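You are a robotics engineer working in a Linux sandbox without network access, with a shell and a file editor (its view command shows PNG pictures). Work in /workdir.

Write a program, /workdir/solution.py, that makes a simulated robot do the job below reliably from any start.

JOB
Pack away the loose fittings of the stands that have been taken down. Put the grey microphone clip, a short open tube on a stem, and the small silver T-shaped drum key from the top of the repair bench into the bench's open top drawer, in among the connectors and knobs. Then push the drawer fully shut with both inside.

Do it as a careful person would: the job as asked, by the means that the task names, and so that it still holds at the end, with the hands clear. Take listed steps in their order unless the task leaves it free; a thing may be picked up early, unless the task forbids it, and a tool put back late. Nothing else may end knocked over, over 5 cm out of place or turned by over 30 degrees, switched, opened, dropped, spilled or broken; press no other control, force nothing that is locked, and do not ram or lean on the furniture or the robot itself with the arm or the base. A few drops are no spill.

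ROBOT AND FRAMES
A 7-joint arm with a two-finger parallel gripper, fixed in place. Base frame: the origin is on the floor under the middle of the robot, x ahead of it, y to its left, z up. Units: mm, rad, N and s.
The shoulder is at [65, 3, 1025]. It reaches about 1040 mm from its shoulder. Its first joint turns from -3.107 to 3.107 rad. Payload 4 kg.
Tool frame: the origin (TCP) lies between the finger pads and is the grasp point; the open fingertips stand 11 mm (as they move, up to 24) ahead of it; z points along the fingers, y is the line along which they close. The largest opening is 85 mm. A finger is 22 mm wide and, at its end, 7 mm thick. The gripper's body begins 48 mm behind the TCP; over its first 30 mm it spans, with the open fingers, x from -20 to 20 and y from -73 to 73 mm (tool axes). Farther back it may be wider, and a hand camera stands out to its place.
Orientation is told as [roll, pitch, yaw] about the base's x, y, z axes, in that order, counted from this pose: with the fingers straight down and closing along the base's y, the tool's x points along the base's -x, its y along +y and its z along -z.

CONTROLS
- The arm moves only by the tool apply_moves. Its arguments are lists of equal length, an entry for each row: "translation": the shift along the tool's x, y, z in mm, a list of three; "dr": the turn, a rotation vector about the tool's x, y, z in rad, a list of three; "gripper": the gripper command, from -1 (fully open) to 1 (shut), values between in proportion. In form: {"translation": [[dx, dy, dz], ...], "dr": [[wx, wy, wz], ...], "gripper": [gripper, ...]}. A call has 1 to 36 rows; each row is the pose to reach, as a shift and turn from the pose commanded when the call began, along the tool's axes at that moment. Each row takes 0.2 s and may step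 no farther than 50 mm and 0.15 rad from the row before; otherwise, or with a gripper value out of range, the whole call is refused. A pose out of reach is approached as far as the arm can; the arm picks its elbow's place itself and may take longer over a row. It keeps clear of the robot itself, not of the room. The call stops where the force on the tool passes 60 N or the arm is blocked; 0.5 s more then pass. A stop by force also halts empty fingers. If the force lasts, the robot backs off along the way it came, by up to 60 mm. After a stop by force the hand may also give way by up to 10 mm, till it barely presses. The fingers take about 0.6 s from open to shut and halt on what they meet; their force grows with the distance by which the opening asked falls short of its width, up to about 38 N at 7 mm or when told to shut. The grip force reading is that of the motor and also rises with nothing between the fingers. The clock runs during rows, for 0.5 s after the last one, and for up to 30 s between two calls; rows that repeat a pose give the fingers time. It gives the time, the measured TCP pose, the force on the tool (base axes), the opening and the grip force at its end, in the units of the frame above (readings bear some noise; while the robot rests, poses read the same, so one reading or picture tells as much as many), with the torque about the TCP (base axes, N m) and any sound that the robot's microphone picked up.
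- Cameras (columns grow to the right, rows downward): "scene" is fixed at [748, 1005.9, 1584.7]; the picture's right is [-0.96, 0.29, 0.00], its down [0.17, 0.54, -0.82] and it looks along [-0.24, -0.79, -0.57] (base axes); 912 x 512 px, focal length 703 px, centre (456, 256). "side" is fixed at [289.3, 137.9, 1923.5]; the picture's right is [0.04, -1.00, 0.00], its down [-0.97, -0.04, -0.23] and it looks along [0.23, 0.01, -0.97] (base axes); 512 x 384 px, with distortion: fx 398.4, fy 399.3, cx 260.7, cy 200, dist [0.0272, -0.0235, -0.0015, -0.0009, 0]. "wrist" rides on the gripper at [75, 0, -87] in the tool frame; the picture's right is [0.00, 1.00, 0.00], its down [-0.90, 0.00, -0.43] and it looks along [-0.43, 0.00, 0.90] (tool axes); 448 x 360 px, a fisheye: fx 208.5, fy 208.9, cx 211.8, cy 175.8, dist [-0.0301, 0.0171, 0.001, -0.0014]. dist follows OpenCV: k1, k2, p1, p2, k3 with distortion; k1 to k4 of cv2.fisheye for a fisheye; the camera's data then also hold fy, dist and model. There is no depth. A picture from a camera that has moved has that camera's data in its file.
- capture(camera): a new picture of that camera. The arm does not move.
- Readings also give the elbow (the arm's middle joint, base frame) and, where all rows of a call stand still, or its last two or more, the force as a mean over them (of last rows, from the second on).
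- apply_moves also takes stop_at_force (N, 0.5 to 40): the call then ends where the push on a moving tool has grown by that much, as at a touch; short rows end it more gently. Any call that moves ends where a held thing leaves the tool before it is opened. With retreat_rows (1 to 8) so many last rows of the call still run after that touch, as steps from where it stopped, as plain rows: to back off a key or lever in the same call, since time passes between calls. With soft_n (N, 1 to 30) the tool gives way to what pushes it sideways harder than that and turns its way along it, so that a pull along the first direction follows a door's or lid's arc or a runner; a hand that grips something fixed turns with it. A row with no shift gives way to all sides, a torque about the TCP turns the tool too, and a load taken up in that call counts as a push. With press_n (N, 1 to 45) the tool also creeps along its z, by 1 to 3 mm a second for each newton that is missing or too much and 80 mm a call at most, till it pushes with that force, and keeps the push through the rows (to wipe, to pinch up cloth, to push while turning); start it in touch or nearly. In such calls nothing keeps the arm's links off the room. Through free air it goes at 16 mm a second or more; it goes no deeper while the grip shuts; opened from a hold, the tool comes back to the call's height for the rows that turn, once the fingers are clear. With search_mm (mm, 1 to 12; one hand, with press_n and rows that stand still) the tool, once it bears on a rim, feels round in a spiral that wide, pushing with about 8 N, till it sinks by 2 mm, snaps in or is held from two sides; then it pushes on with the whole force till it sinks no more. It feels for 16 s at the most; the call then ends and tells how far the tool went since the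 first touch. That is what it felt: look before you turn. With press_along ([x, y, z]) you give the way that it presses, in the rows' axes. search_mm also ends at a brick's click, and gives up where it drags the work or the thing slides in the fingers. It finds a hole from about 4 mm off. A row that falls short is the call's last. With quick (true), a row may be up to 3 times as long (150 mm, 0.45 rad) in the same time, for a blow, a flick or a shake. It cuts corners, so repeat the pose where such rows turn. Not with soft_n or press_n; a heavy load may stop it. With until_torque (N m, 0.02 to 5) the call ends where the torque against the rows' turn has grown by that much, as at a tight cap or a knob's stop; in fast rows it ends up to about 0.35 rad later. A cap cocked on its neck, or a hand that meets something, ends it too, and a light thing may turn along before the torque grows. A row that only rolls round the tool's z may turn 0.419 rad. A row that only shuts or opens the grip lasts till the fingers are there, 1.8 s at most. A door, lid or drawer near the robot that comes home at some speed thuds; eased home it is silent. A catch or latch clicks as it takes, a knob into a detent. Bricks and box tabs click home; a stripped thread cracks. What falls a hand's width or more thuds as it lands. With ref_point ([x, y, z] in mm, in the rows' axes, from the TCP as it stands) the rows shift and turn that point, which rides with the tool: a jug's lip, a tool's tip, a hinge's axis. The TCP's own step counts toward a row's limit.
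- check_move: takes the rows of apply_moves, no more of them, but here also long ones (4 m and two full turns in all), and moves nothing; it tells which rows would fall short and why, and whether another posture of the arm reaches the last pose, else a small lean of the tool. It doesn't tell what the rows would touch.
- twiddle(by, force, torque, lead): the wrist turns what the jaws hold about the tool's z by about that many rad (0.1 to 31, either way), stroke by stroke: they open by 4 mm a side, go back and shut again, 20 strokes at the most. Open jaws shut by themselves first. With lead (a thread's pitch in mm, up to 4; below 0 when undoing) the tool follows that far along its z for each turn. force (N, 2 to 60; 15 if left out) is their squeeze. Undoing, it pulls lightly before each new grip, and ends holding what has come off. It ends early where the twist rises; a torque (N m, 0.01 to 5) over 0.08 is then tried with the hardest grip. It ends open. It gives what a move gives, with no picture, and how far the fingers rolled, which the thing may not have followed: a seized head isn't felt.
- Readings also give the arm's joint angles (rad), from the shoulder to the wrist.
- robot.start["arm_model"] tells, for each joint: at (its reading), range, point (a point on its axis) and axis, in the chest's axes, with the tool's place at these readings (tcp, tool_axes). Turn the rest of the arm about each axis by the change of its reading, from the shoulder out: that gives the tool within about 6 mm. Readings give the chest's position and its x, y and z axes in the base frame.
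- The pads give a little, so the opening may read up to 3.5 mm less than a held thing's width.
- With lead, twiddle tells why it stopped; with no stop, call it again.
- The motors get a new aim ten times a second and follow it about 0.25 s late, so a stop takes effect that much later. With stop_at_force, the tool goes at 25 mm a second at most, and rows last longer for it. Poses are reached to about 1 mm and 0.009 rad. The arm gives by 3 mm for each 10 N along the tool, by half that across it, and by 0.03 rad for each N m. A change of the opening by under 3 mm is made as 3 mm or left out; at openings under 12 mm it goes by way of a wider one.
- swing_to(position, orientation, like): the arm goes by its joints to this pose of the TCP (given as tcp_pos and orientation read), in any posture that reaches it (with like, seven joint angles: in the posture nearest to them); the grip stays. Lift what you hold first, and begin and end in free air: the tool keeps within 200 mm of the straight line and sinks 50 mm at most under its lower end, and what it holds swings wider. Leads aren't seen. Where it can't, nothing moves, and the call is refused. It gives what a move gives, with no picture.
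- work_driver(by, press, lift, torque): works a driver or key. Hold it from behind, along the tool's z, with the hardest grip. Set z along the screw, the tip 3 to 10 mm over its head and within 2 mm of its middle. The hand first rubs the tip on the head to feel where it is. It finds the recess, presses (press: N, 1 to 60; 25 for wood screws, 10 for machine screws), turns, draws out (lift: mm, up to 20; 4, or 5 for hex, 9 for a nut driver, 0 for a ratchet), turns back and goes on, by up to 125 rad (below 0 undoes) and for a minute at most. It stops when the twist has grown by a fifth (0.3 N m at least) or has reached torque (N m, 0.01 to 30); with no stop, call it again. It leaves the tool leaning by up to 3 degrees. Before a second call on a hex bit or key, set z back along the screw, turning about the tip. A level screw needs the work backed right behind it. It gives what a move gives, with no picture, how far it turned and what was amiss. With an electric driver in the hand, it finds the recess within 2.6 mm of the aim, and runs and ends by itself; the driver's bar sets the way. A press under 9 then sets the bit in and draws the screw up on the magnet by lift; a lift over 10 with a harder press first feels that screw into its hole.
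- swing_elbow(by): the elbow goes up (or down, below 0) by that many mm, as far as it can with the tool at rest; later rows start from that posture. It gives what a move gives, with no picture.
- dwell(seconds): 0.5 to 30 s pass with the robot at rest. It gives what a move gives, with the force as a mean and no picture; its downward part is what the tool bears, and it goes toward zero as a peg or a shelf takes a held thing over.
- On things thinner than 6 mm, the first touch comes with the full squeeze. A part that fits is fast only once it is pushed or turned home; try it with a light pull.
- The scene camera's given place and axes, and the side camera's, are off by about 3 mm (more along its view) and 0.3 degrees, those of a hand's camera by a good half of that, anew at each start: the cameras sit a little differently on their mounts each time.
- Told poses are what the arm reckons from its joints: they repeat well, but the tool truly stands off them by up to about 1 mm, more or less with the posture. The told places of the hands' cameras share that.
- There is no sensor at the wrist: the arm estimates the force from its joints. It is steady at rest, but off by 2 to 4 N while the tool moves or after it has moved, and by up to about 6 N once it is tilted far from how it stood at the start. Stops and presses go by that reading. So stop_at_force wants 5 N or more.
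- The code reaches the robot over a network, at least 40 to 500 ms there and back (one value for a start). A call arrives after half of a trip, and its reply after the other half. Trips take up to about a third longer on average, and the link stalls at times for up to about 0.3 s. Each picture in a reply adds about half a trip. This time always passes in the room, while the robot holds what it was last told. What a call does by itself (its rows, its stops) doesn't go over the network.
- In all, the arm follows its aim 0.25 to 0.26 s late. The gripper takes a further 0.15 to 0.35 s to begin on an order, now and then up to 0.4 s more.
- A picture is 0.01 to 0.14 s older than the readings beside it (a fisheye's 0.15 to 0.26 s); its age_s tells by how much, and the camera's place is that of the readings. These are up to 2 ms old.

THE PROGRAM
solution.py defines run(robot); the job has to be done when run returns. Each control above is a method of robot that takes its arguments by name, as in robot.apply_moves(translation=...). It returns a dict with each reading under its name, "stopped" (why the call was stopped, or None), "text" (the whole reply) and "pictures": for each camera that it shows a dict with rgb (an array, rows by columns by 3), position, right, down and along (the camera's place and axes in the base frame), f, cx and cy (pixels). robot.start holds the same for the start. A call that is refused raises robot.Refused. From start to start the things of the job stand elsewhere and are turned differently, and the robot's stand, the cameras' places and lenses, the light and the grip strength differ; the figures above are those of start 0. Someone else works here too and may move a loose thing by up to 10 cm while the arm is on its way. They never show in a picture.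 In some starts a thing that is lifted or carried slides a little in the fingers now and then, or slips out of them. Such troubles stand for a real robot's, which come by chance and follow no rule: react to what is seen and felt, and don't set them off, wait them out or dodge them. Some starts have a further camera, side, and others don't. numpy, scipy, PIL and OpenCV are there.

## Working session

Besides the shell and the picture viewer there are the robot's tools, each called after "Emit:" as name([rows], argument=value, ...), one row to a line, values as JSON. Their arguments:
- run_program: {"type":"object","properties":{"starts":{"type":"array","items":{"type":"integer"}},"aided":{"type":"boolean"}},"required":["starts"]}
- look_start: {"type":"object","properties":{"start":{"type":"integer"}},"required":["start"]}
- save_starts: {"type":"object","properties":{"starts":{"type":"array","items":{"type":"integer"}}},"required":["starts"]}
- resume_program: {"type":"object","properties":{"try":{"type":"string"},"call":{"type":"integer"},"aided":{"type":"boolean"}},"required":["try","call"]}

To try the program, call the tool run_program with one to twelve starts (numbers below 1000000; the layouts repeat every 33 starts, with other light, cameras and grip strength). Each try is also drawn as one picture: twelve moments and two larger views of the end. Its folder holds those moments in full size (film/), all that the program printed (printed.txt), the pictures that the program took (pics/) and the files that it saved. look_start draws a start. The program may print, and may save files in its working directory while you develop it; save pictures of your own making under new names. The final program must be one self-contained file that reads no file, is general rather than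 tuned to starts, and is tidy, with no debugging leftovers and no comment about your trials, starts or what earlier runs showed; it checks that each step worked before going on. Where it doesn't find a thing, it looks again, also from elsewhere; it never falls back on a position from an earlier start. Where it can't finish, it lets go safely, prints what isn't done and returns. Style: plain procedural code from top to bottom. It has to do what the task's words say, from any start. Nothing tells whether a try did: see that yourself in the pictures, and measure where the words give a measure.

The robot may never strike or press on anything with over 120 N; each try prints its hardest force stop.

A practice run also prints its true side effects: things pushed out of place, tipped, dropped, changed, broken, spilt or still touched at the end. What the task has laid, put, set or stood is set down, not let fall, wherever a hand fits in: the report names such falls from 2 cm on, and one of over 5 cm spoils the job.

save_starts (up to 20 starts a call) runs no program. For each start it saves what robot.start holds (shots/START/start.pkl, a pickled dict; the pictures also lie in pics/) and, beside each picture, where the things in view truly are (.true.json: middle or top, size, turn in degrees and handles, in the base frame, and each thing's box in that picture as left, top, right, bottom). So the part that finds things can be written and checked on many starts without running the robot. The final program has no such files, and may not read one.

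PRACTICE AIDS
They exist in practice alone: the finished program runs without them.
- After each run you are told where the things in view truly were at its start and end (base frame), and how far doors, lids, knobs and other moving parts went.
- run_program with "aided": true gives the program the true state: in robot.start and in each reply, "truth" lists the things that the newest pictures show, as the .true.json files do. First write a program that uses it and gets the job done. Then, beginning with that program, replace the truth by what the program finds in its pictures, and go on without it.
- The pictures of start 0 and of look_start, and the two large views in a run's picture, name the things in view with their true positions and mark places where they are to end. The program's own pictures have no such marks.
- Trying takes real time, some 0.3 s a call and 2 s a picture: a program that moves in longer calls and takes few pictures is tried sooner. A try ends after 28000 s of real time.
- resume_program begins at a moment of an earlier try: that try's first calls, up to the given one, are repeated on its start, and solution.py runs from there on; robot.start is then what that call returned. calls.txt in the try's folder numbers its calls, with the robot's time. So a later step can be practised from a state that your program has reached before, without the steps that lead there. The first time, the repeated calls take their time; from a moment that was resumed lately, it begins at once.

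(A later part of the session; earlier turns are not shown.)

Emit:
run_program(starts=[3305,3313,3314,3319,3320,3321,3322,3323,3324,3325], aided=true)

```text
start 3305: the program ran to its end; ended at 231 s after 89 calls; force stops 0; side effects: none; picture: runs/016_start3305/film.png
truly, at the start (base frame, mm): microphone clip middle [708.0, 159.0, 931.0], turned 45.0 degrees; top bench drawer top [650.0, 280.0, 724.0], turned -90.0 degrees; drum key middle [821.0, 262.0, 905.0], turned -159.0 degrees; top bench drawer middle [583.0, 280.0, 758.0], slid to 250.0 (shut 0.0, open 400.0)
truly, at the end (base frame, mm): microphone clip middle [768.0, 169.0, 755.0], turned 0.0 degrees; drum key middle [771.0, 236.0, 729.0], turned 90.0 degrees; top bench drawer middle [833.0, 280.0, 758.0], slid to -0.0 (shut 0.0, open 400.0); ceramic fuse middle [736.0, 289.0, 903.0], turned 90.0 degrees; ceramic fuse middle [735.0, 234.0, 903.0], turned -79.0 degrees; ceramic fuse middle [745.0, 255.0, 903.0], turned 76.0 degrees; ceramic fuse middle [746.0, 202.0, 903.0], turned -89.0 degrees; fuse checker power button middle [758.0, 400.0, 927.0], slid to -0.0 (shut 0.0, open 2.0); fuse checker middle [790.0, 380.0, 914.0], turned -90.0 degrees; pliers middle [682.0, 500.0, 908.0], turned -100.0 degrees; cable connector middle [716.0, 278.0, 733.0], turned 6.0 degrees; spare knob middle [700.0, 220.0, 733.0], turned 102.0 degrees; cable connector middle [716.0, 318.0, 733.0], turned 6.0 degrees; bench rag middle [819.0, 119.0, 902.0], its own corners [[773.0, 67.0, 901.0], [777.0, 65.0, 902.0], [778.0, 68.0, 903.0], [774.0, 69.0, 905.0]], 27% lying open; cable connector middle [716.0, 358.0, 733.0], turned 7.0 degrees; spare knob middle [700.0, 185.0, 733.0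], turned 35.0 degrees
truly, parts that move: top bench drawer slides from 0 (shut) to 400 (open) mm: 250 at the start, -0 to 250 on the way, -0 at the end; fuse checker power button slides from 0 (shut) to 2 (open) mm: -0 at the start, -0 to -0 on the way, -0 at the end; label printer print button slides from 0 (shut) to 2 (open) mm: -0 at the start, -0 to -0 on the way, -0 at the end; label printer power button slides from 0 (shut) to 2 (open) mm: -0 at the start, -0 to -0 on the way, -0 at the end; label printer lid turns from 0 (shut) to 100 (open) degrees: -0 at the start, -0 to -0 on the way, -0 at the end
Done: the clip and the key are in the drawer, and it is shut.

start 3313: the program ran to its end; ended at 272 s after 101 calls; force stops 0; side effects: none; picture: runs/016_start3313/film.png
truly, at the start (base frame, mm): microphone clip middle [692.0, 142.0, 931.0], turned -24.0 degrees; top bench drawer top [600.0, 330.0, 724.0], turned -90.0 degrees; drum key middle [595.0, 264.0, 905.0], turned 127.0 degrees; top bench drawer middle [533.0, 330.0, 758.0], slid to 250.0 (shut 0.0, open 400.0)
truly, at the end (base frame, mm): microphone clip middle [703.0, 391.0, 755.0], turned 0.0 degrees; drum key middle [718.0, 284.0, 729.0], turned 90.0 degrees; top bench drawer middle [783.0, 330.0, 758.0], slid to -0.0 (shut 0.0, open 400.0); ceramic fuse middle [686.0, 339.0, 903.0], turned 90.0 degrees; ceramic fuse middle [685.0, 284.0, 903.0], turned -79.0 degrees; ceramic fuse middle [695.0, 305.0, 903.0], turned 76.0 degrees; ceramic fuse middle [696.0, 252.0, 903.0], turned -89.0 degrees; fuse checker power button middle [708.0, 450.0, 927.0], slid to -0.0 (shut 0.0, open 2.0); fuse checker middle [740.0, 430.0, 914.0], turned -90.0 degrees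; pliers middle [632.0, 550.0, 908.0], turned -100.0 degrees; cable connector middle [666.0, 328.0, 733.0], turned 6.0 degrees; spare knob middle [650.0, 270.0, 733.0], turned 102.0 degrees; cable connector middle [666.0, 368.0, 733.0], turned 6.0 degrees; bench rag middle [769.0, 169.0, 902.0], its own corners [[723.0, 117.0, 901.0], [727.0, 115.0, 902.0], [728.0, 118.0, 903.0], [724.0, 119.0, 905.0]], 27% lying open; cable connector middle [666.0, 408.0, 733.0], turned 7.0 degrees; spare knob middle [650.0, 235.0, 733.0], turned 35.0 degrees
truly, parts that move: top bench drawer slides from 0 (shut) to 400 (open) mm: 250 at the start, -0 to 250 on the way, -0 at the end; fuse checker power button slides from 0 (shut) to 2 (open) mm: -0 at the start, -0 to -0 on the way, -0 at the end; label printer print button slides from 0 (shut) to 2 (open) mm: -0 at the start, -0 to -0 on the way, -0 at the end; label printer power button slides from 0 (shut) to 2 (open) mm: -0 at the start, -0 to -0 on the way, -0 at the end
The drum key isn't in the fingers; looking for it again.
Done: the clip and the key are in the drawer, and it is shut.

start 3314: the program ran to its end; ended at 241 s after 89 calls; force stops 0; side effects: none; picture: runs/016_start3314/film.png
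truly, at the start (base frame, mm): microphone clip middle [682.0, -5.0, 931.0], turned -112.0 degrees; top bench drawer top [650.0, 230.0, 724.0], turned -90.0 degrees; drum key middle [825.0, 219.0, 905.0], turned -74.0 degrees; top bench drawer middle [583.0, 230.0, 758.0], slid to 250.0 (shut 0.0, open 400.0); spare knob middle [450.0, 65.0, 732.0], turned 125.0 degrees; spare knob middle [495.0, 65.0, 732.0], turned -175.0 degrees; spare knob middle [450.0, 100.0, 732.0], turned -113.0 degrees; spare knob middle [540.0, 65.0, 732.0], turned 97.0 degrees; spare knob middle [495.0, 100.0, 732.0], turned -28.0 degrees
truly, at the end (base frame, mm): microphone clip middle [754.0, 290.0, 755.0], turned 180.0 degrees; drum key middle [747.0, 190.0, 729.0], turned 14.0 degrees; top bench drawer middle [833.0, 230.0, 758.0], slid to -0.0 (shut 0.0, open 400.0); ceramic fuse middle [736.0, 239.0, 903.0], turned 90.0 degrees; ceramic fuse middle [735.0, 184.0, 903.0], turned -79.0 degrees; ceramic fuse middle [745.0, 205.0, 903.0], turned 76.0 degrees; ceramic fuse middle [746.0, 152.0, 903.0], turned -89.0 degrees; fuse checker power button middle [758.0, 350.0, 927.0], slid to -0.0 (shut 0.0, open 2.0); fuse checker middle [790.0, 330.0, 914.0], turned -90.0 degrees; pliers middle [682.0, 450.0, 908.0], turned -100.0 degrees; cable connector middle [716.0, 228.0, 733.0], turned 6.0 degrees; spare knob middle [700.0, 170.0, 733.0], turned 102.0 degrees; cable connector middle [716.0, 268.0, 733.0], turned 6.0 degrees; bench rag middle [819.0, 69.0, 902.0], its own corners [[773.0, 17.0, 901.0], [777.0, 15.0, 902.0], [778.0, 18.0, 903.0], [774.0, 19.0, 905.0]], 27% lying open; spare knob middle [700.0, 135.0, 733.0], turned 35.0 degrees; cable connector middle [716.0,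 308.0, 733.0], turned 7.0 degrees
truly, parts that move: top bench drawer slides from 0 (shut) to 400 (open) mm: 250 at the start, -0 to 250 on the way, -0 at the end; fuse checker power button slides from 0 (shut) to 2 (open) mm: -0 at the start, -0 to -0 on the way, -0 at the end; label printer print button slides from 0 (shut) to 2 (open) mm: -0 at the start, -0 to -0 on the way, -0 at the end; label printer power button slides from 0 (shut) to 2 (open) mm: -0 at the start, -0 to -0 on the way, -0 at the end; label printer lid turns from 0 (shut) to 100 (open) degrees: -0 at the start, -0 to -0 on the way, -0 at the end; valve tester power switch turns from 0 (shut) to 24 (open) degrees: -0 at the start, -0 to -0 on the way, -0 at the end
Done: the clip and the key are in the drawer, and it is shut.

start 3319: the program ran to its end; ended at 225 s after 88 calls; force stops 0; side effects: none; picture: runs/016_start3319/film.png
truly, at the start (base frame, mm): microphone clip middle [661.0, 248.0, 931.0], turned 122.0 degrees; top bench drawer top [650.0, 280.0, 724.0], turned -90.0 degrees; drum key middle [814.0, 231.0, 905.0], turned -144.0 degrees; top bench drawer middle [583.0, 280.0, 758.0], slid to 250.0 (shut 0.0, open 400.0); spare knob middle [450.0, 115.0, 732.0], turned 125.0 degrees; spare knob middle [450.0, 150.0, 732.0], turned -113.0 degrees
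truly, at the end (base frame, mm): microphone clip middle [725.0, 169.0, 755.0], turned 90.0 degrees; drum key middle [768.0, 233.0, 729.0], turned 90.0 degrees; top bench drawer middle [833.0, 280.0, 758.0], slid to -0.0 (shut 0.0, open 400.0); ceramic fuse middle [736.0, 289.0, 903.0], turned 90.0 degrees; ceramic fuse middle [735.0, 234.0, 903.0], turned -79.0 degrees; ceramic fuse middle [745.0, 255.0, 903.0], turned 76.0 degrees; ceramic fuse middle [746.0, 202.0, 903.0], turned -89.0 degrees; fuse checker power button middle [758.0, 400.0, 927.0], slid to -0.0 (shut 0.0, open 2.0); fuse checker middle [790.0, 380.0, 914.0], turned -90.0 degrees; pliers middle [682.0, 500.0, 908.0], turned -100.0 degrees; cable connector middle [716.0, 278.0, 733.0], turned 6.0 degrees; spare knob middle [700.0, 220.0, 733.0], turned 102.0 degrees; cable connector middle [716.0, 318.0, 733.0], turned 6.0 degrees; bench rag middle [819.0, 119.0, 902.0], its own corners [[773.0, 67.0, 901.0], [777.0, 65.0, 902.0], [778.0, 68.0, 903.0], [774.0, 69.0, 905.0]], 27% lying open; spare knob middle [700.0, 185.0, 733.0], turned 35.0 degrees; cable connector middle [716.0, 358.0, 733.0], turned 7.0 degrees
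truly, parts that move: top bench drawer slides from 0 (shut) to 400 (open) mm: 250 at the start, -0 to 250 on the way, -0 at the end; fuse checker power button slides from 0 (shut) to 2 (open) mm: -0 at the start, -0 to -0 on the way, -0 at the end; label printer power button slides from 0 (shut) to 2 (open) mm: -0 at the start, -0 to -0 on the way, -0 at the end; label printer print button slides from 0 (shut) to 2 (open) mm: -0 at the start, -0 to -0 on the way, -0 at the end; label printer lid turns from 0 (shut) to 100 (open) degrees: -0 at the start, -0 to -0 on the way, -0 at the end
Done: the clip and the key are in the drawer, and it is shut.

start 3320: the program ran to its end; ended at 240 s after 103 calls; force stops 0; side effects: none; picture: runs/016_start3320/film.png
truly, at the start (base frame, mm): microphone clip middle [748.0, 243.0, 931.0], turned -176.0 degrees; top bench drawer top [600.0, 280.0, 724.0], turned -90.0 degrees; drum key middle [628.0, 359.0, 905.0], turned 46.0 degrees; top bench drawer middle [533.0, 280.0, 758.0], slid to 250.0 (shut 0.0, open 400.0); spare knob middle [400.0, 220.0, 732.0], turned 102.0 degrees; spare knob middle [400.0, 185.0, 732.0], turned 35.0 degrees; cable connector middle [416.0, 278.0, 733.0], turned 6.0 degrees; spare knob middle [400.0, 150.0, 732.0], turned -113.0 degrees; cable connector middle [416.0, 318.0, 733.0], turned 6.0 degrees; spare knob middle [445.0, 220.0, 732.0], turned -159.0 degrees; spare knob middle [400.0, 115.0, 732.0], turned 125.0 degrees; spare knob middle [445.0, 185.0, 732.0], turned 179.0 degrees; spare knob middle [445.0, 150.0, 732.0], turned -28.0 degrees; cable connector middle [416.0, 358.0, 733.0], turned 7.0 degrees; spare knob middle [445.0, 115.0, 732.0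], turned -175.0 degrees; spare knob middle [490.0, 220.0, 732.0], turned 136.0 degrees
truly, at the end (base frame, mm): microphone clip middle [674.0, 169.0, 755.0], turned 91.0 degrees; drum key middle [718.0, 235.0, 729.0], turned 91.0 degrees; top bench drawer middle [783.0, 280.0, 758.0], slid to -0.0 (shut 0.0, open 400.0); ceramic fuse middle [686.0, 289.0, 903.0], turned 90.0 degrees; ceramic fuse middle [685.0, 234.0, 903.0], turned -79.0 degrees; ceramic fuse middle [695.0, 255.0, 903.0], turned 76.0 degrees; ceramic fuse middle [696.0, 202.0, 903.0], turned -89.0 degrees; fuse checker power button middle [708.0, 400.0, 927.0], slid to -0.0 (shut 0.0, open 2.0); fuse checker middle [740.0, 380.0, 914.0], turned -90.0 degrees; pliers middle [632.0, 500.0, 908.0], turned -100.0 degrees; cable connector middle [666.0, 278.0, 733.0], turned 6.0 degrees; spare knob middle [650.0, 220.0, 733.0], turned 102.0 degrees; cable connector middle [666.0, 318.0, 733.0], turned 6.0 degrees; bench rag middle [769.0, 119.0, 902.0], its own corners [[723.0, 67.0, 901.0], [727.0, 65.0, 902.0], [728.0, 68.0, 903.0], [724.0, 69.0, 905.0]], 27% lying open; spare knob middle [650.0, 185.0, 733.0], turned 35.0 degrees; cable connector middle [666.0, 358.0, 733.0], turned 7.0 degrees
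truly, parts that move: top bench drawer slides from 0 (shut) to 400 (open) mm: 250 at the start, -0 to 250 on the way, -0 at the end; fuse checker power button slides from 0 (shut) to 2 (open) mm: -0 at the start, -0 to -0 on the way, -0 at the end; label printer power button slides from 0 (shut) to 2 (open) mm: -0 at the start, -0 to -0 on the way, -0 at the end; label printer print button slides from 0 (shut) to 2 (open) mm: -0 at the start, -0 to -0 on the way, -0 at the end; label printer lid turns from 0 (shut) to 100 (open) degrees: -0 at the start, -0 to -0 on the way, -0 at the end
The microphone clip isn't in the fingers; looking for it again.
Done: the clip and the key are in the drawer, and it is shut.

start 3321: the program ran to its end; ended at 240 s after 87 calls; force stops 0; side effects: none; picture: runs/016_start3321/film.png
truly, at the start (base frame, mm): microphone clip middle [650.0, 159.0, 931.0], turned -121.0 degrees; top bench drawer top [600.0, 330.0, 724.0], turned -90.0 degrees; drum key middle [604.0, 264.0, 905.0], turned -108.0 degrees; top bench drawer middle [533.0, 330.0, 758.0], slid to 250.0 (shut 0.0, open 400.0); ceramic fuse middle [696.0, 252.0, 903.0], turned -89.0 degrees; ceramic fuse middle [685.0, 284.0, 903.0], turned -79.0 degrees; ceramic fuse middle [695.0, 305.0, 903.0], turned 76.0 degrees; ceramic fuse middle [686.0, 339.0, 903.0], turned 90.0 degrees; bench rag middle [769.0, 169.0, 902.0], its own corners [[723.0, 117.0, 901.0], [727.0, 115.0, 902.0], [728.0, 118.0, 903.0], [724.0, 119.0, 905.0]], 27% lying open; spare knob middle [445.0, 165.0, 732.0], turned -175.0 degrees; spare knob middle [445.0, 200.0, 732.0], turned -28.0 degrees; spare knob middle [490.0, 165.0, 732.0], turned 97.0 degrees;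 spare knob middle [490.0, 200.0, 732.0], turned 179.0 degrees; spare knob middle [400.0, 165.0, 732.0], turned 125.0 degrees; spare knob middle [445.0, 235.0, 732.0], turned 179.0 degrees; spare knob middle [400.0, 200.0, 732.0], turned -113.0 degrees
truly, at the end (base frame, mm): microphone clip middle [718.0, 219.0, 755.0], turned -180.0 degrees; drum key middle [731.0, 281.0, 729.0], turned 88.0 degrees; top bench drawer middle [783.0, 330.0, 758.0], slid to -0.0 (shut 0.0, open 400.0); ceramic fuse middle [686.0, 339.0, 903.0], turned 90.0 degrees; ceramic fuse middle [685.0, 284.0, 903.0], turned -79.0 degrees; ceramic fuse middle [695.0, 305.0, 903.0], turned 76.0 degrees; ceramic fuse middle [696.0, 252.0, 903.0], turned -89.0 degrees; fuse checker power button middle [708.0, 450.0, 927.0], slid to -0.0 (shut 0.0, open 2.0); fuse checker middle [740.0, 430.0, 914.0], turned -90.0 degrees; pliers middle [632.0, 550.0, 908.0], turned -100.0 degrees; cable connector middle [666.0, 328.0, 733.0], turned 6.0 degrees; spare knob middle [650.0, 270.0, 733.0], turned 102.0 degrees; cable connector middle [666.0, 368.0, 733.0], turned 6.0 degrees; bench rag middle [769.0, 169.0, 902.0], its own corners [[723.0, 117.0, 901.0], [727.0, 115.0, 902.0], [728.0, 118.0, 903.0], [724.0, 119.0, 905.0]], 27% lying open; spare knob middle [650.0, 235.0, 733.0], turned 35.0 degrees; cable connector middle [666.0, 408.0, 733.0], turned 7.0 degrees
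truly, parts that move: top bench drawer slides from 0 (shut) to 400 (open) mm: 250 at the start, -0 to 250 on the way, -0 at the end; fuse checker power button slides from 0 (shut) to 2 (open) mm: -0 at the start, -0 to -0 on the way, -0 at the end; label printer print button slides from 0 (shut) to 2 (open) mm: -0 at the start, -0 to -0 on the way, -0 at the end; label printer power button slides from 0 (shut) to 2 (open) mm: -0 at the start, -0 to -0 on the way, -0 at the end
Done: the clip and the key are in the drawer, and it is shut.

start 3322: the program ran to its end; ended at 260 s after 107 calls; force stops 0; side effects: none; picture: runs/016_start3322/film.png
truly, at the start (base frame, mm): microphone clip middle [798.0, 301.0, 931.0], turned -177.0 degrees; top bench drawer top [650.0, 330.0, 724.0], turned -90.0 degrees; drum key middle [660.0, 351.0, 905.0], turned 109.0 degrees; top bench drawer middle [583.0, 330.0, 758.0], slid to 250.0 (shut 0.0, open 400.0)
truly, at the end (base frame, mm): microphone clip middle [768.0, 285.0, 739.0], turned 89.0 degrees; drum key middle [742.0, 217.0, 729.0], turned 165.0 degrees; top bench drawer middle [833.0, 330.0, 758.0], slid to -0.0 (shut 0.0, open 400.0); ceramic fuse middle [736.0, 339.0, 903.0], turned 90.0 degrees; ceramic fuse middle [739.0, 305.0, 903.0], turned 74.0 degrees; ceramic fuse middle [735.0, 284.0, 903.0], turned -79.0 degrees; ceramic fuse middle [746.0, 253.0, 903.0], turned -92.0 degrees; fuse checker power button middle [758.0, 450.0, 927.0], slid to -0.0 (shut 0.0, open 2.0); fuse checker middle [790.0, 430.0, 914.0], turned -90.0 degrees; pliers middle [682.0, 550.0, 908.0], turned -100.0 degrees; cable connector middle [716.0, 328.0, 733.0], turned 6.0 degrees; spare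 knob middle [700.0, 270.0, 733.0], turned 102.0 degrees; cable connector middle [716.0, 368.0, 733.0], turned 6.0 degrees; bench rag middle [819.0, 169.0, 902.0], its own corners [[773.0, 117.0, 901.0], [777.0, 115.0, 902.0], [778.0, 118.0, 903.0], [774.0, 119.0, 905.0]], 27% lying open; spare knob middle [698.0, 235.0, 733.0], turned 35.0 degrees; cable connector middle [716.0, 408.0, 733.0], turned 7.0 degrees
truly, parts that move: top bench drawer slides from 0 (shut) to 400 (open) mm: 250 at the start, -0 to 250 on the way, -0 at the end; fuse checker power button slides from 0 (shut) to 2 (open) mm: -0 at the start, -0 to -0 on the way, -0 at the end; label printer power button slides from 0 (shut) to 2 (open) mm: -0 at the start, -0 to -0 on the way, -0 at the end; label printer print button slides from 0 (shut) to 2 (open) mm: -0 at the start, -0 to -0 on the way, -0 at the end; label printer lid turns from 0 (shut) to 100 (open) degrees: -0 at the start, -0 to -0 on the way, -0 at the end
Done: the clip and the key are in the drawer, and it is shut.

start 3323: the program ran to its end; ended at 232 s after 87 calls; force stops 0; side effects: none; picture: runs/016_start3323/film.png
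truly, at the start (base frame, mm): microphone clip middle [639.0, 75.0, 931.0], turned -44.0 degrees; top bench drawer top [650.0, 230.0, 724.0], turned -90.0 degrees; drum key middle [670.0, 316.0, 905.0], turned -21.0 degrees; top bench drawer middle [583.0, 230.0, 758.0], slid to 250.0 (shut 0.0, open 400.0)
truly, at the end (base frame, mm): microphone clip middle [723.0, 120.0, 755.0], turned -106.0 degrees; drum key middle [769.0, 186.0, 729.0], turned 90.0 degrees; top bench drawer middle [833.0, 230.0, 758.0], slid to -0.0 (shut 0.0, open 400.0); ceramic fuse middle [736.0, 239.0, 903.0], turned 90.0 degrees; ceramic fuse middle [735.0, 184.0, 903.0], turned -79.0 degrees; ceramic fuse middle [745.0, 205.0, 903.0], turned 76.0 degrees; ceramic fuse middle [746.0, 152.0, 903.0], turned -89.0 degrees; fuse checker power button middle [758.0, 350.0, 927.0], slid to -0.0 (shut 0.0, open 2.0); fuse checker middle [790.0, 330.0, 914.0], turned -90.0 degrees; pliers middle [682.0, 450.0, 908.0], turned -100.0 degrees; cable connector middle [716.0, 228.0, 733.0], turned 6.0 degrees; spare knob middle [700.0, 170.0, 733.0], turned 102.0 degrees; cable connector middle [716.0, 268.0, 733.0], turned 6.0 degrees; bench rag middle [819.0, 69.0, 902.0], its own corners [[773.0, 17.0, 901.0], [777.0, 15.0, 902.0], [778.0, 18.0, 903.0], [774.0, 19.0, 905.0]], 27% lying open; spare knob middle [700.0, 135.0, 733.0], turned 35.0 degrees; cable connector middle [716.0, 308.0, 733.0], turned 7.0 degrees
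truly, parts that move: top bench drawer slides from 0 (shut) to 400 (open) mm: 250 at the start, -0 to 250 on the way, -0 at the end; fuse checker power button slides from 0 (shut) to 2 (open) mm: -0 at the start, -0 to -0 on the way, -0 at the end
Done: the clip and the key are in the drawer, and it is shut.

start 3324: the program ran to its end; ended at 215 s after 89 calls; force stops 0; side effects: none; picture: runs/016_start3324/film.png
truly, at the start (base frame, mm): microphone clip middle [602.0, 119.0, 931.0], turned -86.0 degrees; top bench drawer top [600.0, 230.0, 724.0], turned -90.0 degrees; drum key middle [818.0, 215.0, 905.0], turned 115.0 degrees; top bench drawer middle [533.0, 230.0, 758.0], slid to 250.0 (shut 0.0, open 400.0)
truly, at the end (base frame, mm): microphone clip middle [702.0, 289.0, 755.0], turned -180.0 degrees; drum key middle [737.0, 193.0, 729.0], turned 167.0 degrees; top bench drawer middle [783.0, 230.0, 758.0], slid to -0.0 (shut 0.0, open 400.0); ceramic fuse middle [686.0, 239.0, 903.0], turned 90.0 degrees; ceramic fuse middle [685.0, 184.0, 903.0], turned -79.0 degrees; ceramic fuse middle [695.0, 205.0, 903.0], turned 76.0 degrees; ceramic fuse middle [696.0, 152.0, 903.0], turned -89.0 degrees; fuse checker power button middle [708.0, 350.0, 927.0], slid to -0.0 (shut 0.0, open 2.0); fuse checker middle [740.0, 330.0, 914.0], turned -90.0 degrees; pliers middle [632.0, 450.0, 908.0], turned -100.0 degrees; cable connector middle [666.0, 228.0, 733.0], turned 6.0 degrees; spare knob middle [650.0, 170.0, 733.0], turned 102.0 degrees; cable connector middle [666.0, 268.0, 733.0], turned 6.0 degrees; bench rag middle [769.0, 69.0, 902.0], its own corners [[723.0, 17.0, 901.0], [727.0, 15.0, 902.0], [728.0, 18.0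, 903.0], [724.0, 19.0, 905.0]], 27% lying open; spare knob middle [650.0, 135.0, 733.0], turned 35.0 degrees; cable connector middle [666.0, 308.0, 733.0], turned 7.0 degrees
truly, parts that move: top bench drawer slides from 0 (shut) to 400 (open) mm: 250 at the start, -0 to 250 on the way, -0 at the end; fuse checker power button slides from 0 (shut) to 2 (open) mm: -0 at the start, -0 to -0 on the way, -0 at the end; label printer power button slides from 0 (shut) to 2 (open) mm: -0 at the start, -0 to -0 on the way, -0 at the end; label printer print button slides from 0 (shut) to 2 (open) mm: -0 at the start, -0 to -0 on the way, -0 at the end; label printer lid turns from 0 (shut) to 100 (open) degrees: -0 at the start, -0 to -0 on the way, -0 at the end; valve tester power switch turns from 0 (shut) to 24 (open) degrees: -0 at the start, -0 to -0 on the way, -0 at the end
Done: the clip and the key are in the drawer, and it is shut.

start 3325: the program ran to its end; ended at 261 s after 99 calls; force stops 0; side effects: none; picture: runs/016_start3325/film.png
truly, at the start (base frame, mm): microphone clip middle [661.0, 81.0, 931.0], turned -158.0 degrees; top bench drawer top [650.0, 280.0, 724.0], turned -90.0 degrees; drum key middle [670.0, 278.0, 905.0], turned 121.0 degrees; top bench drawer middle [583.0, 280.0, 758.0], slid to 250.0 (shut 0.0, open 400.0); ceramic fuse middle [735.0, 234.0, 903.0], turned -79.0 degrees; ceramic fuse middle [746.0, 202.0, 903.0], turned -89.0 degrees; ceramic fuse middle [736.0, 289.0, 903.0], turned 90.0 degrees; ceramic fuse middle [745.0, 255.0, 903.0], turned 76.0 degrees; spare knob middle [450.0, 185.0, 732.0], turned 35.0 degrees
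truly, at the end (base frame, mm): microphone clip middle [769.0, 170.0, 755.0], turned -180.0 degrees; drum key middle [749.0, 248.0, 729.0], turned 2.0 degrees; top bench drawer middle [833.0, 280.0, 758.0], slid to -0.0 (shut 0.0, open 400.0); ceramic fuse middle [736.0, 289.0, 903.0], turned 90.0 degrees; ceramic fuse middle [735.0, 234.0, 903.0], turned -79.0 degrees; ceramic fuse middle [745.0, 255.0, 903.0], turned 76.0 degrees; ceramic fuse middle [746.0, 202.0, 903.0], turned -89.0 degrees; fuse checker power button middle [758.0, 400.0, 927.0], slid to -0.0 (shut 0.0, open 2.0); fuse checker middle [790.0, 380.0, 914.0], turned -90.0 degrees; pliers middle [682.0, 500.0, 908.0], turned -100.0 degrees; cable connector middle [716.0, 278.0, 733.0], turned 6.0 degrees; spare knob middle [700.0, 220.0, 733.0], turned 102.0 degrees; cable connector middle [716.0, 318.0, 733.0], turned 6.0 degrees; bench rag middle [819.0, 119.0, 902.0], its own corners [[773.0, 67.0, 901.0], [777.0, 65.0, 902.0], [778.0, 68.0, 903.0], [774.0, 69.0, 905.0]], 27% lying open; spare knob middle [700.0, 185.0, 733.0], turned 35.0 degrees; cable connector middle [716.0, 358.0, 733.0], turned 7.0 degrees
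truly, parts that move: top bench drawer slides from 0 (shut) to 400 (open) mm: 250 at the start, -0 to 250 on the way, -0 at the end; fuse checker power button slides from 0 (shut) to 2 (open) mm: -0 at the start, -0 to -0 on the way, -0 at the end; label printer print button slides from 0 (shut) to 2 (open) mm: -0 at the start, -0 to -0 on the way, -0 at the end
Done: the clip and the key are in the drawer, and it is shut.
```

```bash
cd /workdir; python3 summ2.py 'runs/016*'
```

```text
016_start3305 K.55 C.75 C.75 | w32 @88,-120 room7 L10 d.85 d.95 d.03 K.56 K.53 | w42 @203,-19 room3 L25 d.79 d.69 d.81 click u-39 F-13.8 h-22.00 [0.0.0.]
016_start3313 K.49 C.53 C.65 | w32 @122,-186 room5 L0 d.03 d.94 d.06 K.48 K.37 | w42 @26,-64 room5 L0 PICK-FAIL w0.0 K.63 K.40 | w42 @62,-99 room5 L0 d.79 d.83 d.75 click u-37 F-12.0 h-21.00 [0.0.0.]
016_start3314 K.43 C.57 C.71 | w32 @64,-231 room6 L0 d.05 d.90 d.92 K.38 K.34 | w46 @206,-6 room4 L25 d.67 d.68 d.67 click u-38 F-11.8 h-22.50 [0.-4.0.]
016_start3319 K.50 C.58 C.59 | w32 @41,-30 room7 L0 d.88 d.68 d.26 K.49 K.62 | w42 @195,-46 room4 L18 d.72 d.57 d.69 click u-38 F-16.4 h-23.00 [0.-4.0.]
016_start3320 K.46 C.61 C.60 | w40 @178,-33 room6 L18 LOST at [12.2, -75.5, 994.0] C.60 C.56 | w32 @38,-82 room7 L0 d.81 d.75 d.36 K.52 K.32 | w42 @58,82 room5 L10 d.74 d.67 d.73 click u-37 F-12.0 h-22.50 [-2.-4.0.]
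016_start3321 K.31 C.63 C.69 | w32 @82,-168 room6 L0 d.88 d.93 d.06 K.31 K.43 | w42 @36,-62 room5 L0 LOST at [-100.9, -24.5, 756.5] d.72 d.78 d.63 click u-37 F-14.2 h-21.50 [0.-4.0.]
016_start3322 K.57 C.61 C.71 | w40 @178,-26 room8 LOST at [173.9, -26.9, 994.0] L31 PICK-FAIL w29.7 PUTBACK C.62(clip on its side) - - | w40 @146,-52 room1 L18 d.84(clip on its side) d.78(clip on its side) d.73(clip on its side) K.59 K.43 | w46 @42,23 room-2 L10 d.54 d.69 d.74 click u-38 F-14.9 h-21.00 [0.-2.0.]
016_start3323 K.57 C.63 C.63 | w32 @19,-152 room7 L0 d.88 d.90 d.96 K.60 K.48 | w42 @48,89 room5 L10 d.76 d.66 d.73 click u-38 F-15.7 h-21.50 [0.-2.0.]
016_start3324 K.28 C.63 C.54 | w32 @32,-107 room5 SLIDE3 L0 d.94 d.00 d.82 K.28 K.38 | w46 @250,-14 room4 L25 d.71 d.62 d.64 click u-36 F-12.9 h-20.50 [-2.-4.0.]
016_start3325 K.54 C.61 C.70 | w32 @41,-196 room7 L0 d.79 d.99 d.99 K.53 - K.27 - K.45 K.43 | w46 @51,-0 room5 L10 d.75 d.63 d.85 click u-39 F-13.7 h-22.00 [0.-2.0.]
```

```bash
cd /workdir && ls && wc -l src/* && cat src/30_plan.py src/40_task.py
```

```text
a.txt
b.txt
build.sh
dev.py
kin.py
lib.py
lint.py
mont.py
p.out
pics
runs
shots
showlog.py
solution.py
src
start0
summ.py
summ2.py
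t_bench.py
t_cal.py
t_col.py
t_det.py
t_e.py
t_fine.py
t_map.py
t_p.py
t_plan.py
t_prof.py
t_slide.py
t_x.py
v
  158 src/00_head.py
  126 src/10_arm.py
  189 src/20_see.py
  136 src/22_things.py
  146 src/30_plan.py
  268 src/40_task.py
   21 src/dev_aided.py
   44 src/dev_drop.py
   40 src/dev_grip.py
   76 src/dev_run1.py
   34 src/dev_slide.py
   25 src/dev_views.py
   50 src/dev_wrap.py
 1313 total

# ---------------------------------------------------------------- choosing grasps and places

def blank_map():
    """A map of the bench's frame, a pixel to a mm: rows go along u, columns along v."""
    return np.zeros((2 * MAP_HALF, 2 * MAP_HALF), np.uint8)


def disc(radius):
    return cv2.getStructuringElement(cv2.MORPH_ELLIPSE, (2 * radius + 1, 2 * radius + 1))


def map_box(u0, u1, v0, v1):
    mask = blank_map()
    u0, u1, v0, v1 = (int(np.clip(round(x) + MAP_HALF, 0, 2 * MAP_HALF)) for x in (u0, u1, v0, v1))
    mask[u0:u1 + 1, v0:v1 + 1] = 1
    return mask


def map_hull(points):
    mask = blank_map()
    cv2.fillConvexPoly(mask, cv2.convexHull(np.rint(points[:, 1::-1] + MAP_HALF).astype(np.int32)), 1)
    return mask


def footprint(thing):
    rods = np.split(placed(thing, surface_points(thing["rest"])), len(RESTS[thing["rest"]]["rods"]))
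    return np.max([map_hull(rod) for rod in rods], axis=0)


def obstacle(mask, top, margin):
    """What stands on the mask up to the height top, and should be passed by the margin."""
    outside = cv2.distanceTransform(1 - mask, cv2.DIST_L2, cv2.DIST_MASK_PRECISE)
    inside = cv2.distanceTransform(mask, cv2.DIST_L2, cv2.DIST_MASK_PRECISE)
    return {"distance": np.minimum(outside, 999) - inside, "top": top, "margin": margin}


def furniture(bench):
    face = bench["face"]
    walls = map_box(face, 0, -PANEL_V, PANEL_V) - map_box(face + INNER_U, 0, -INNER_V, INNER_V)
    return [obstacle(map_box(0, MAP_HALF, BENCH_END_V, MAP_HALF), BENCH_Z, 8), obstacle(walls, PANEL_Z, 8)]


def slack(obstacles, points, shifts=np.zeros((1, 2))):
    """For each level shift: by how much the points, coming from above, clear all the margins."""
    least = np.full(len(shifts), 20.0)
    points = points[np.argsort(points[:, 2])]
    cells = np.clip(np.rint(points[:, :2]) + MAP_HALF, 0, 2 * MAP_HALF - 1).astype(np.int32) @ [2 * MAP_HALF, 1]
    cells, lowest = np.unique(cells, return_index=True)
    steps = np.rint(shifts).astype(np.int32) @ [2 * MAP_HALF, 1]
    for item in obstacles:
        over = (points[lowest, 2] - item["top"]).astype(np.float32)
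        low = over < item["margin"] + 8
        if low.any():
            aside, over = item["distance"].take(cells[low] + steps[:, None], mode="clip"), over[low]
            apart = np.sqrt(np.maximum(aside, 0) ** 2 + np.maximum(over, 0) ** 2)
            clear = apart + np.minimum(np.maximum(aside, over), 0)
            least = np.minimum(least, clear.min(1) - item["margin"])
    return least


def hand_at(pose, points):
    return points @ hand_axes(pose[3], pose[4]).T + pose[:3]


def grip_pose(grip, side, lean):
    """The hand's pose in the thing's frame: the fingers' lower corners at the grip's tip height,
    and what the pads span at the grip's height centred on its point."""
    x, y, z, closing, width, tip_z, _ = grip
    heading, depth = closing + side * np.pi / 2, z - tip_z
    behind = depth * np.tan(lean)
    ahead = min(depth / max(np.tan(lean), 1e-6), 22 / np.cos(lean) - behind)
    corner = np.array([x, y, tip_z]) - turn(heading)[:, 0] * (ahead - behind) / 2
    return np.r_[corner - hand_axes(heading, lean) @ [-11, 0, tip_reach(width)], heading, lean]


def pose_on(job, thing, local):
    return unwound(job, np.r_[placed(thing, local[:3]), local[3] + thing["yaw"], local[4]])


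def carried(thing, pose):
    """The pose that holds the thing at the height for carrying."""
    return shifted(pose, z=BENCH_Z + CARRY_HEIGHT - thing["at"][2])


def grasp_options(job, thing, obstacles):
    """The ways to take the thing that are in reach, with the least leans that do."""
    options = []
    for grip in RESTS[thing["rest"]]["grips"]:
        width = grip[4]
        for side in (1, -1):
            found = 0
            for lean in np.radians([0, 10, 18, 25, 31, 37, 43]):
                local = grip_pose(grip, side, lean)
                pose = pose_on(job, thing, local)
                if not in_reach(job, shifted(pose, back=STAND_OFF), pose, carried(thing, pose)):
                    continue
                room, opening = max((min(slack(obstacles, hand_at(pose, hand_points(width + gap)))[0], 3)
                                     + gap / 8, width + gap) for gap in (10, 16, 24))
                options.append({"local": local, "width": width, "opening": opening, "depth": grip[2] - grip[5],
                                "score": room - grip[6] - 4 * lean})
                found += 1
                if found == 2:
                    break
    return sorted(options, key=itemgetter("score"), reverse=True)


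def free_spots(bench, rest, obstacles):
    """For each turn of the thing, the spots on the drawer's floor where it has most room."""
    spots = np.mgrid[round(bench["face"]) + INNER_U + 40:-40:2, 45 - INNER_V:INNER_V - 45:2].reshape(2, -1).T
    spots = spots[slack(obstacles, np.array([[0, 0, FLOOR_Z]]), spots) > 2]
    result = []
    for yaw in np.radians(np.arange(0, 360, 15)):
        room = slack(obstacles, surface_points(rest) @ turn(yaw).T + [0, 0, FLOOR_Z], spots)
        good = np.flatnonzero(room > min(room.max(initial=0), 5) - 3)
        good = good[::1 + len(good) // 500]
        if len(good):
            result.append((yaw, spots[good], room[good]))
    return result


def choose_place(job, thing, options, obstacles, reserved=()):
    """The best of the grasps, together with a place in the drawer for it."""
    best = None
    spots = free_spots(job["bench"], thing["rest"], obstacles[2:] + list(reserved))
    for option in options:
        points = hand_points(option["width"] + 6)
        start = carried(thing, pose_on(job, thing, option["local"]))
        for yaw, shifts, room in spots:
            if best and option["score"] + min(room.max(), 7) < best["score"]:
                continue
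            goal = {"rest": thing["rest"], "at": np.array([0, 0, FLOOR_Z]), "yaw": yaw}
            hand = hand_at(pose_on(job, goal, option["local"]), points)
            room = np.minimum(room, slack(obstacles[2:], hand, shifts))
            walls = slack(obstacles[:2], hand, shifts)
            scores = np.where(walls < 0, -np.inf, np.minimum(room, 7) + 0.05 * room + 0.1 * walls)
            for i in np.argsort(-scores)[:40:8]:
                goal["at"] = np.r_[shifts[i], FLOOR_Z]
                pose = pose_on(job, goal, option["local"])
                score = option["score"] + scores[i] - 0.8 * abs(pose[3] - start[3])
                if scores[i] == -np.inf or (best and score < best["score"]):
                    break
                if in_reach(job, start, carried(goal, pose), pose):
                    best = dict(option, goal=goal, score=score, room=room[i])
                    break
    return best


# ---------------------------------------------------------------- getting to know the place

def aimed_at(job, point, heading, leans, distance=VIEW_DISTANCE):
    """The first pose in reach, of those with these leans in degrees, that points the hand at the point."""
    poses = [unwound(job, shifted(np.r_[point, np.radians([heading, lean])], back=distance)) for lean in leans]
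    return next((pose for pose in poses if in_reach(job, pose)), poses[0])


def overview_pose(job):
    return aimed_at(job, [100, -70, BENCH_Z], 0, (28, 34, 40), 215)


def find_bench(job):
    """Find the bench and its open drawer, and bring the hand over them. Gives the view from there."""
    robot = job["robot"]
    views = [view_of(robot.start, camera) for camera in robot.start["pictures"]]
    ahead = {"origin": np.array([450.0, 0, 0]), "yaw": 0.0}
    half_turn, faces = np.radians(np.arange(-90, 91, 3)), (-390, -110)
    found = fit_bench(views, ahead, 800, 8, half_turn, faces)
    for azimuth in (0.6, 0.0, 1.2, -0.6, -1.2):
        if found["score"] < BENCH_ENOUGH:
            job["bench"] = {"origin": job["arm"]["shoulder"] * [1, 1, 0], "yaw": azimuth}
            swing(job, np.array([380, 0, 1220, 0, 0.5]))
            views += [look(job), view_of(robot.capture(camera="scene"), "scene")]
            found = fit_bench(views, ahead, 800, 8, half_turn, faces)
    for _ in range(3):
        job["bench"] = guess = found
        if found["score"] < BENCH_ENOUGH or not swing(job, overview_pose(job)):
            break
        views.append(look(job))
        job["bench"] = found = fit_bench(views, guess, 200, 6, half_turn, faces)
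        if np.linalg.norm(found["origin"] - guess["origin"]) < 40 and abs(found["yaw"] - guess["yaw"]) < 0.1:
            job["wood"] = bench_colour(views[-1], found)
            return views[-1]
    return None


def drawer_views(job):
    """Look into the drawer from each of the outlooks that the hand gets to."""
    views = {}
    for side, pose in enumerate(job["outlooks"]):
        if move(job, pose) if side - 1 in views else travel(job, pose):
            views[side] = look(job)
    return views


def study_drawer(job, overview):
    """Measure the wrist camera's mount, the bench's exact place and what lies in the drawer."""
    face = job["bench"]["face"]
    job["outlooks"] = [aimed_at(job, [face / 2 - 3, -10, FLOOR_Z + 10], heading, leans) for heading, leans
                       in ((90, (5, 15, 25, 35)), (0, (30, 20, 40)), (-90, (0, -10, -20, -30)))]
    views = drawer_views(job)
    if len(views) < 2:
        return False
    job["mount"] = mount_error([overview, *views.values()], job["bench"])
    job["overview"] = remounted(overview, job["mount"])
    job["drawer"] = views = {side: remounted(view, job["mount"]) for side, view in views.items()}
    job["bench"] = fit_bench([job["overview"], *views.values()], job["bench"], 16, 2,
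                             np.radians(np.arange(-3, 3.1, 0.5)), (face - 12, face + 12))
    job["contents"] = obstacle(contents_map(views.values(), job["bench"]), FLOOR_Z + CONTENTS_HEIGHT, 0)
    return True


# ---------------------------------------------------------------- packing a thing away

def find_on_bench(job, name):
    """The thing and the view that shows it: from over the whole bench, else from nearer and other sides."""
    nearer = [aimed_at(job, [u, v, BENCH_Z], heading, (20, 28, 36, 43), 150)
              for u, v, heading in ((110, -160, 0), (130, -20, 45), (150, 110, 0))]
    for pose in [overview_pose(job)] + nearer:
        if travel(job, pose):
            view = look(job)
            thing = search(job, view, name, BENCH_AREA, BENCH_Z)
            if thing:
                return thing, view
    return None, None


def seen_in_drawer(job, name):
    """Look whether the thing is new in the drawer, and if so, note it as packed."""
    views = drawer_views(job)
    floor = (job["bench"]["face"] + INNER_U, 60, -INNER_V, INNER_V)
    thing = best_of(search(job, dict(view, former=job["drawer"][side]), name, floor, FLOOR_Z)
                    for side, view in views.items() if side in job["drawer"])
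    if thing:
        job["packed"][name], job["drawer"] = thing, views
    return bool(thing)


def drawer_obstacles(job):
    packed = [obstacle(footprint(thing), placed(thing, surface_points(thing["rest"]))[:, 2].max(), 4)
              for thing in job["packed"].values()]
    return furniture(job["bench"]) + [job["contents"]] + packed


def plan_for(job, thing, view, kept=()):
    """A grasp and a place for the thing that the view shows, if possible outside the room that is kept."""
    options, obstacles = grasp_options(job, thing, clutter(job, view, thing)), drawer_obstacles(job)
    return choose_place(job, thing, options, obstacles, kept) or choose_place(job, thing, options, obstacles)


def room_to_keep(job, name):
    """The room that the things still to come will need in the drawer, as obstacles."""
    kept = []
    for other in THINGS.keys() - job["packed"].keys() - {name}:
        thing = search(job, job["overview"], other, BENCH_AREA, BENCH_Z)
        plan = thing and plan_for(job, thing, job["overview"])
        if plan:
            hand = hand_at(pose_on(job, plan["goal"], plan["local"]), hand_points(plan["width"] + 6))
            room = map_hull(hand[hand[:, 2] < FLOOR_Z + 75]) | footprint(plan["goal"])
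            kept.append(obstacle(room, UNDERSIDE_Z, 15))
    return kept


def take_aim(job, name, thing, view, kept):
    """Bring the open hand over the thing, until a close look finds it where the plan has it."""
    for _ in range(4):
        plan = plan_for(job, thing, view, kept)
        if not plan or not travel(job, shifted(pose_on(job, thing, plan["local"]), back=STAND_OFF)):
            return None
        view = look(job)
        seen = (search(job, view, name, around(thing, 35), BENCH_Z)
                or search(job, view, name, around(thing, 105), BENCH_Z) or refine(job, view, thing))
        if seen["score"] < 0.7 * THINGS[name]["enough"]:
            return None
        period = np.radians(RESTS[seen["rest"]]["period"])
        turned = (seen["yaw"] - thing["yaw"] + period / 2) % period - period / 2
        if seen["rest"] == thing["rest"] and np.linalg.norm(seen["at"] - thing["at"]) < 8 and abs(turned) < 0.2:
            return dict(plan, thing=dict(seen, yaw=thing["yaw"] + turned))
        thing = seen
    return None


def holding(job, plan):
    return abs(job["now"]["width"] - plan["width"]) < 4.5


def pick_up(job, plan, choosy):
    """Grip the thing and lift it. If choosy, it doesn't count where the thing has slid toward the tips."""
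    grasp = pose_on(job, plan["thing"], plan["local"])
    job["opening"] = plan["opening"]
    if not (move(job, shifted(grasp, back=30), step=15)
            and move(job, shifted(grasp, back=4), step=6, stop_at_force=9)):
        return False
    move(job, grasp, step=2, stop_at_force=9)
    set_opening(job, 0)
    gripped = look(job)
    if not (holding(job, plan) and move(job, carried(plan["thing"], grasp), step=15)):
        return False
    sunk = slide(job["bench"], plan["thing"], gripped, look(job))
    return holding(job, plan) and not (choosy and sunk > plan["depth"] / 3)


def lower(job, z):
    """Straight down to the height z, or to a touch. An early stop counts as one only if it comes again."""
    heights = [np.inf, hand_pose(job)[2]]
    while heights[-2] - heights[-1] > 1.5 and heights[-1] > z + 3:
        move(job, shifted(hand_pose(job), z=z - 3 - heights[-1]), step=1.5, stop_at_force=6)
        heights.append(hand_pose(job)[2])


def put_in_drawer(job, plan):
    """Carry the thing over its place in the drawer, and lower it till it touches."""
    pose = pose_on(job, plan["goal"], plan["local"])
    if not (move(job, carried(plan["goal"], pose), shifted(pose, z=36), step=35) and holding(job, plan)):
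        return False
    move(job, shifted(pose, z=14), step=4, stop_at_force=7)
    lower(job, pose[2])
    return True


def gripping(job):
    return job["opening"] == 0 and job["now"]["width"] > 3


def put_back(job, plan):
    """Take what the fingers still hold back over its place on the bench, and lower it."""
    here, above = hand_pose(job), carried(plan["thing"], pose_on(job, plan["thing"], plan["local"]))
    if np.linalg.norm((here - above)[:2]) > 8:
        move(job, shifted(here, z=above[2] - here[2]), above)
    lower(job, FLOOR_Z)


def let_go(job):
    """Open the fingers a little and take the hand straight up; they open fully with the next move."""
    set_opening(job, max(job["opening"], job["now"]["width"] + 7))
    move(job, shifted(hand_pose(job), z=40), step=10)
    rise(job)
    job["opening"] = FULL_OPENING


def pack(job, name):
    """Get the thing from the bench into the drawer, beginning anew whenever it is moved or lost."""
    kept = room_to_keep(job, name)
    for attempt in range(8):
        thing, view = find_on_bench(job, name)
        if not thing:
            return seen_in_drawer(job, name)
        plan = take_aim(job, name, thing, view, kept)
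        if not plan:
            continue
        delivered = pick_up(job, plan, choosy=attempt < 4) and put_in_drawer(job, plan)
        if not delivered and gripping(job):
            put_back(job, plan)
        elif not delivered:
            print(f"The {name} isn't in the fingers; looking for it again.")
        let_go(job)
        if delivered and seen_in_drawer(job, name):
            return True
    return False


# ---------------------------------------------------------------- shutting the drawer

def pushing_pose(face, lean):
    """The pose in which the side of the shut fingers lies on the handle of a drawer at this place."""
    contact = hand_axes(0, lean) @ [11 + HANDLE_RADIUS, 0, 8]
    return np.r_[np.array([face + HANDLE_U, 0, HANDLE_Z]) - contact, 0, lean]


def shut_drawer(job):
    """Push the drawer home by its handle, until the handle is felt and seen to stand at the shut place."""
    face = job["bench"]["face"]
    for lean in np.radians([35, 30, 25]):
        ready, home = shifted(pushing_pose(face, lean), u=-30), pushing_pose(SHUT_FACE_U, lean)
        if in_reach(job, shifted(ready, z=TRAVEL_Z - ready[2]), ready, shifted(home, u=8)):
            break
    job["opening"] = 0
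    if not (travel(job, shifted(ready, z=80)) and move(job, ready, step=12, stop_at_force=12)):
        return False
    for _ in range(3):
        if move(job, shifted(home, u=-15), step=5, stop_at_force=30):
            move(job, shifted(home, u=8), step=2, stop_at_force=20)
        short = home[0] - hand_pose(job)[0]
        move(job, shifted(hand_pose(job), u=-35))
        handle = handle_place(look(job), job["bench"])
        if short < 5 and handle is not None and handle > SHUT_FACE_U + HANDLE_U - 6:
            return True
    return False


# ---------------------------------------------------------------- the job

def run(robot):
    job = {"robot": robot, "now": robot.start, "arm": arm_measures(robot.start), "opening": FULL_OPENING,
           "mount": np.zeros(6), "packed": {}}
    shut = False
    try:
        overview = find_bench(job)
        if overview and study_drawer(job, overview):
            shut = all(pack(job, name) for name in THINGS) and shut_drawer(job)
        else:
            print("The bench with its open drawer wasn't found.")
    except robot.Refused as refusal:
        print(f"The robot refused a call: {refusal}")
    if gripping(job):
        lower(job, FLOOR_Z)
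        let_go(job)
    rise(job)
    for name in THINGS:
        if name not in job["packed"]:
            print(f"Not done: the {name} wasn't seen to be in the drawer.")
    if shut:
        print("Done: the clip and the key are in the drawer, and it is shut.")
    else:
        print("Not done: the drawer wasn't seen to be shut.")
```

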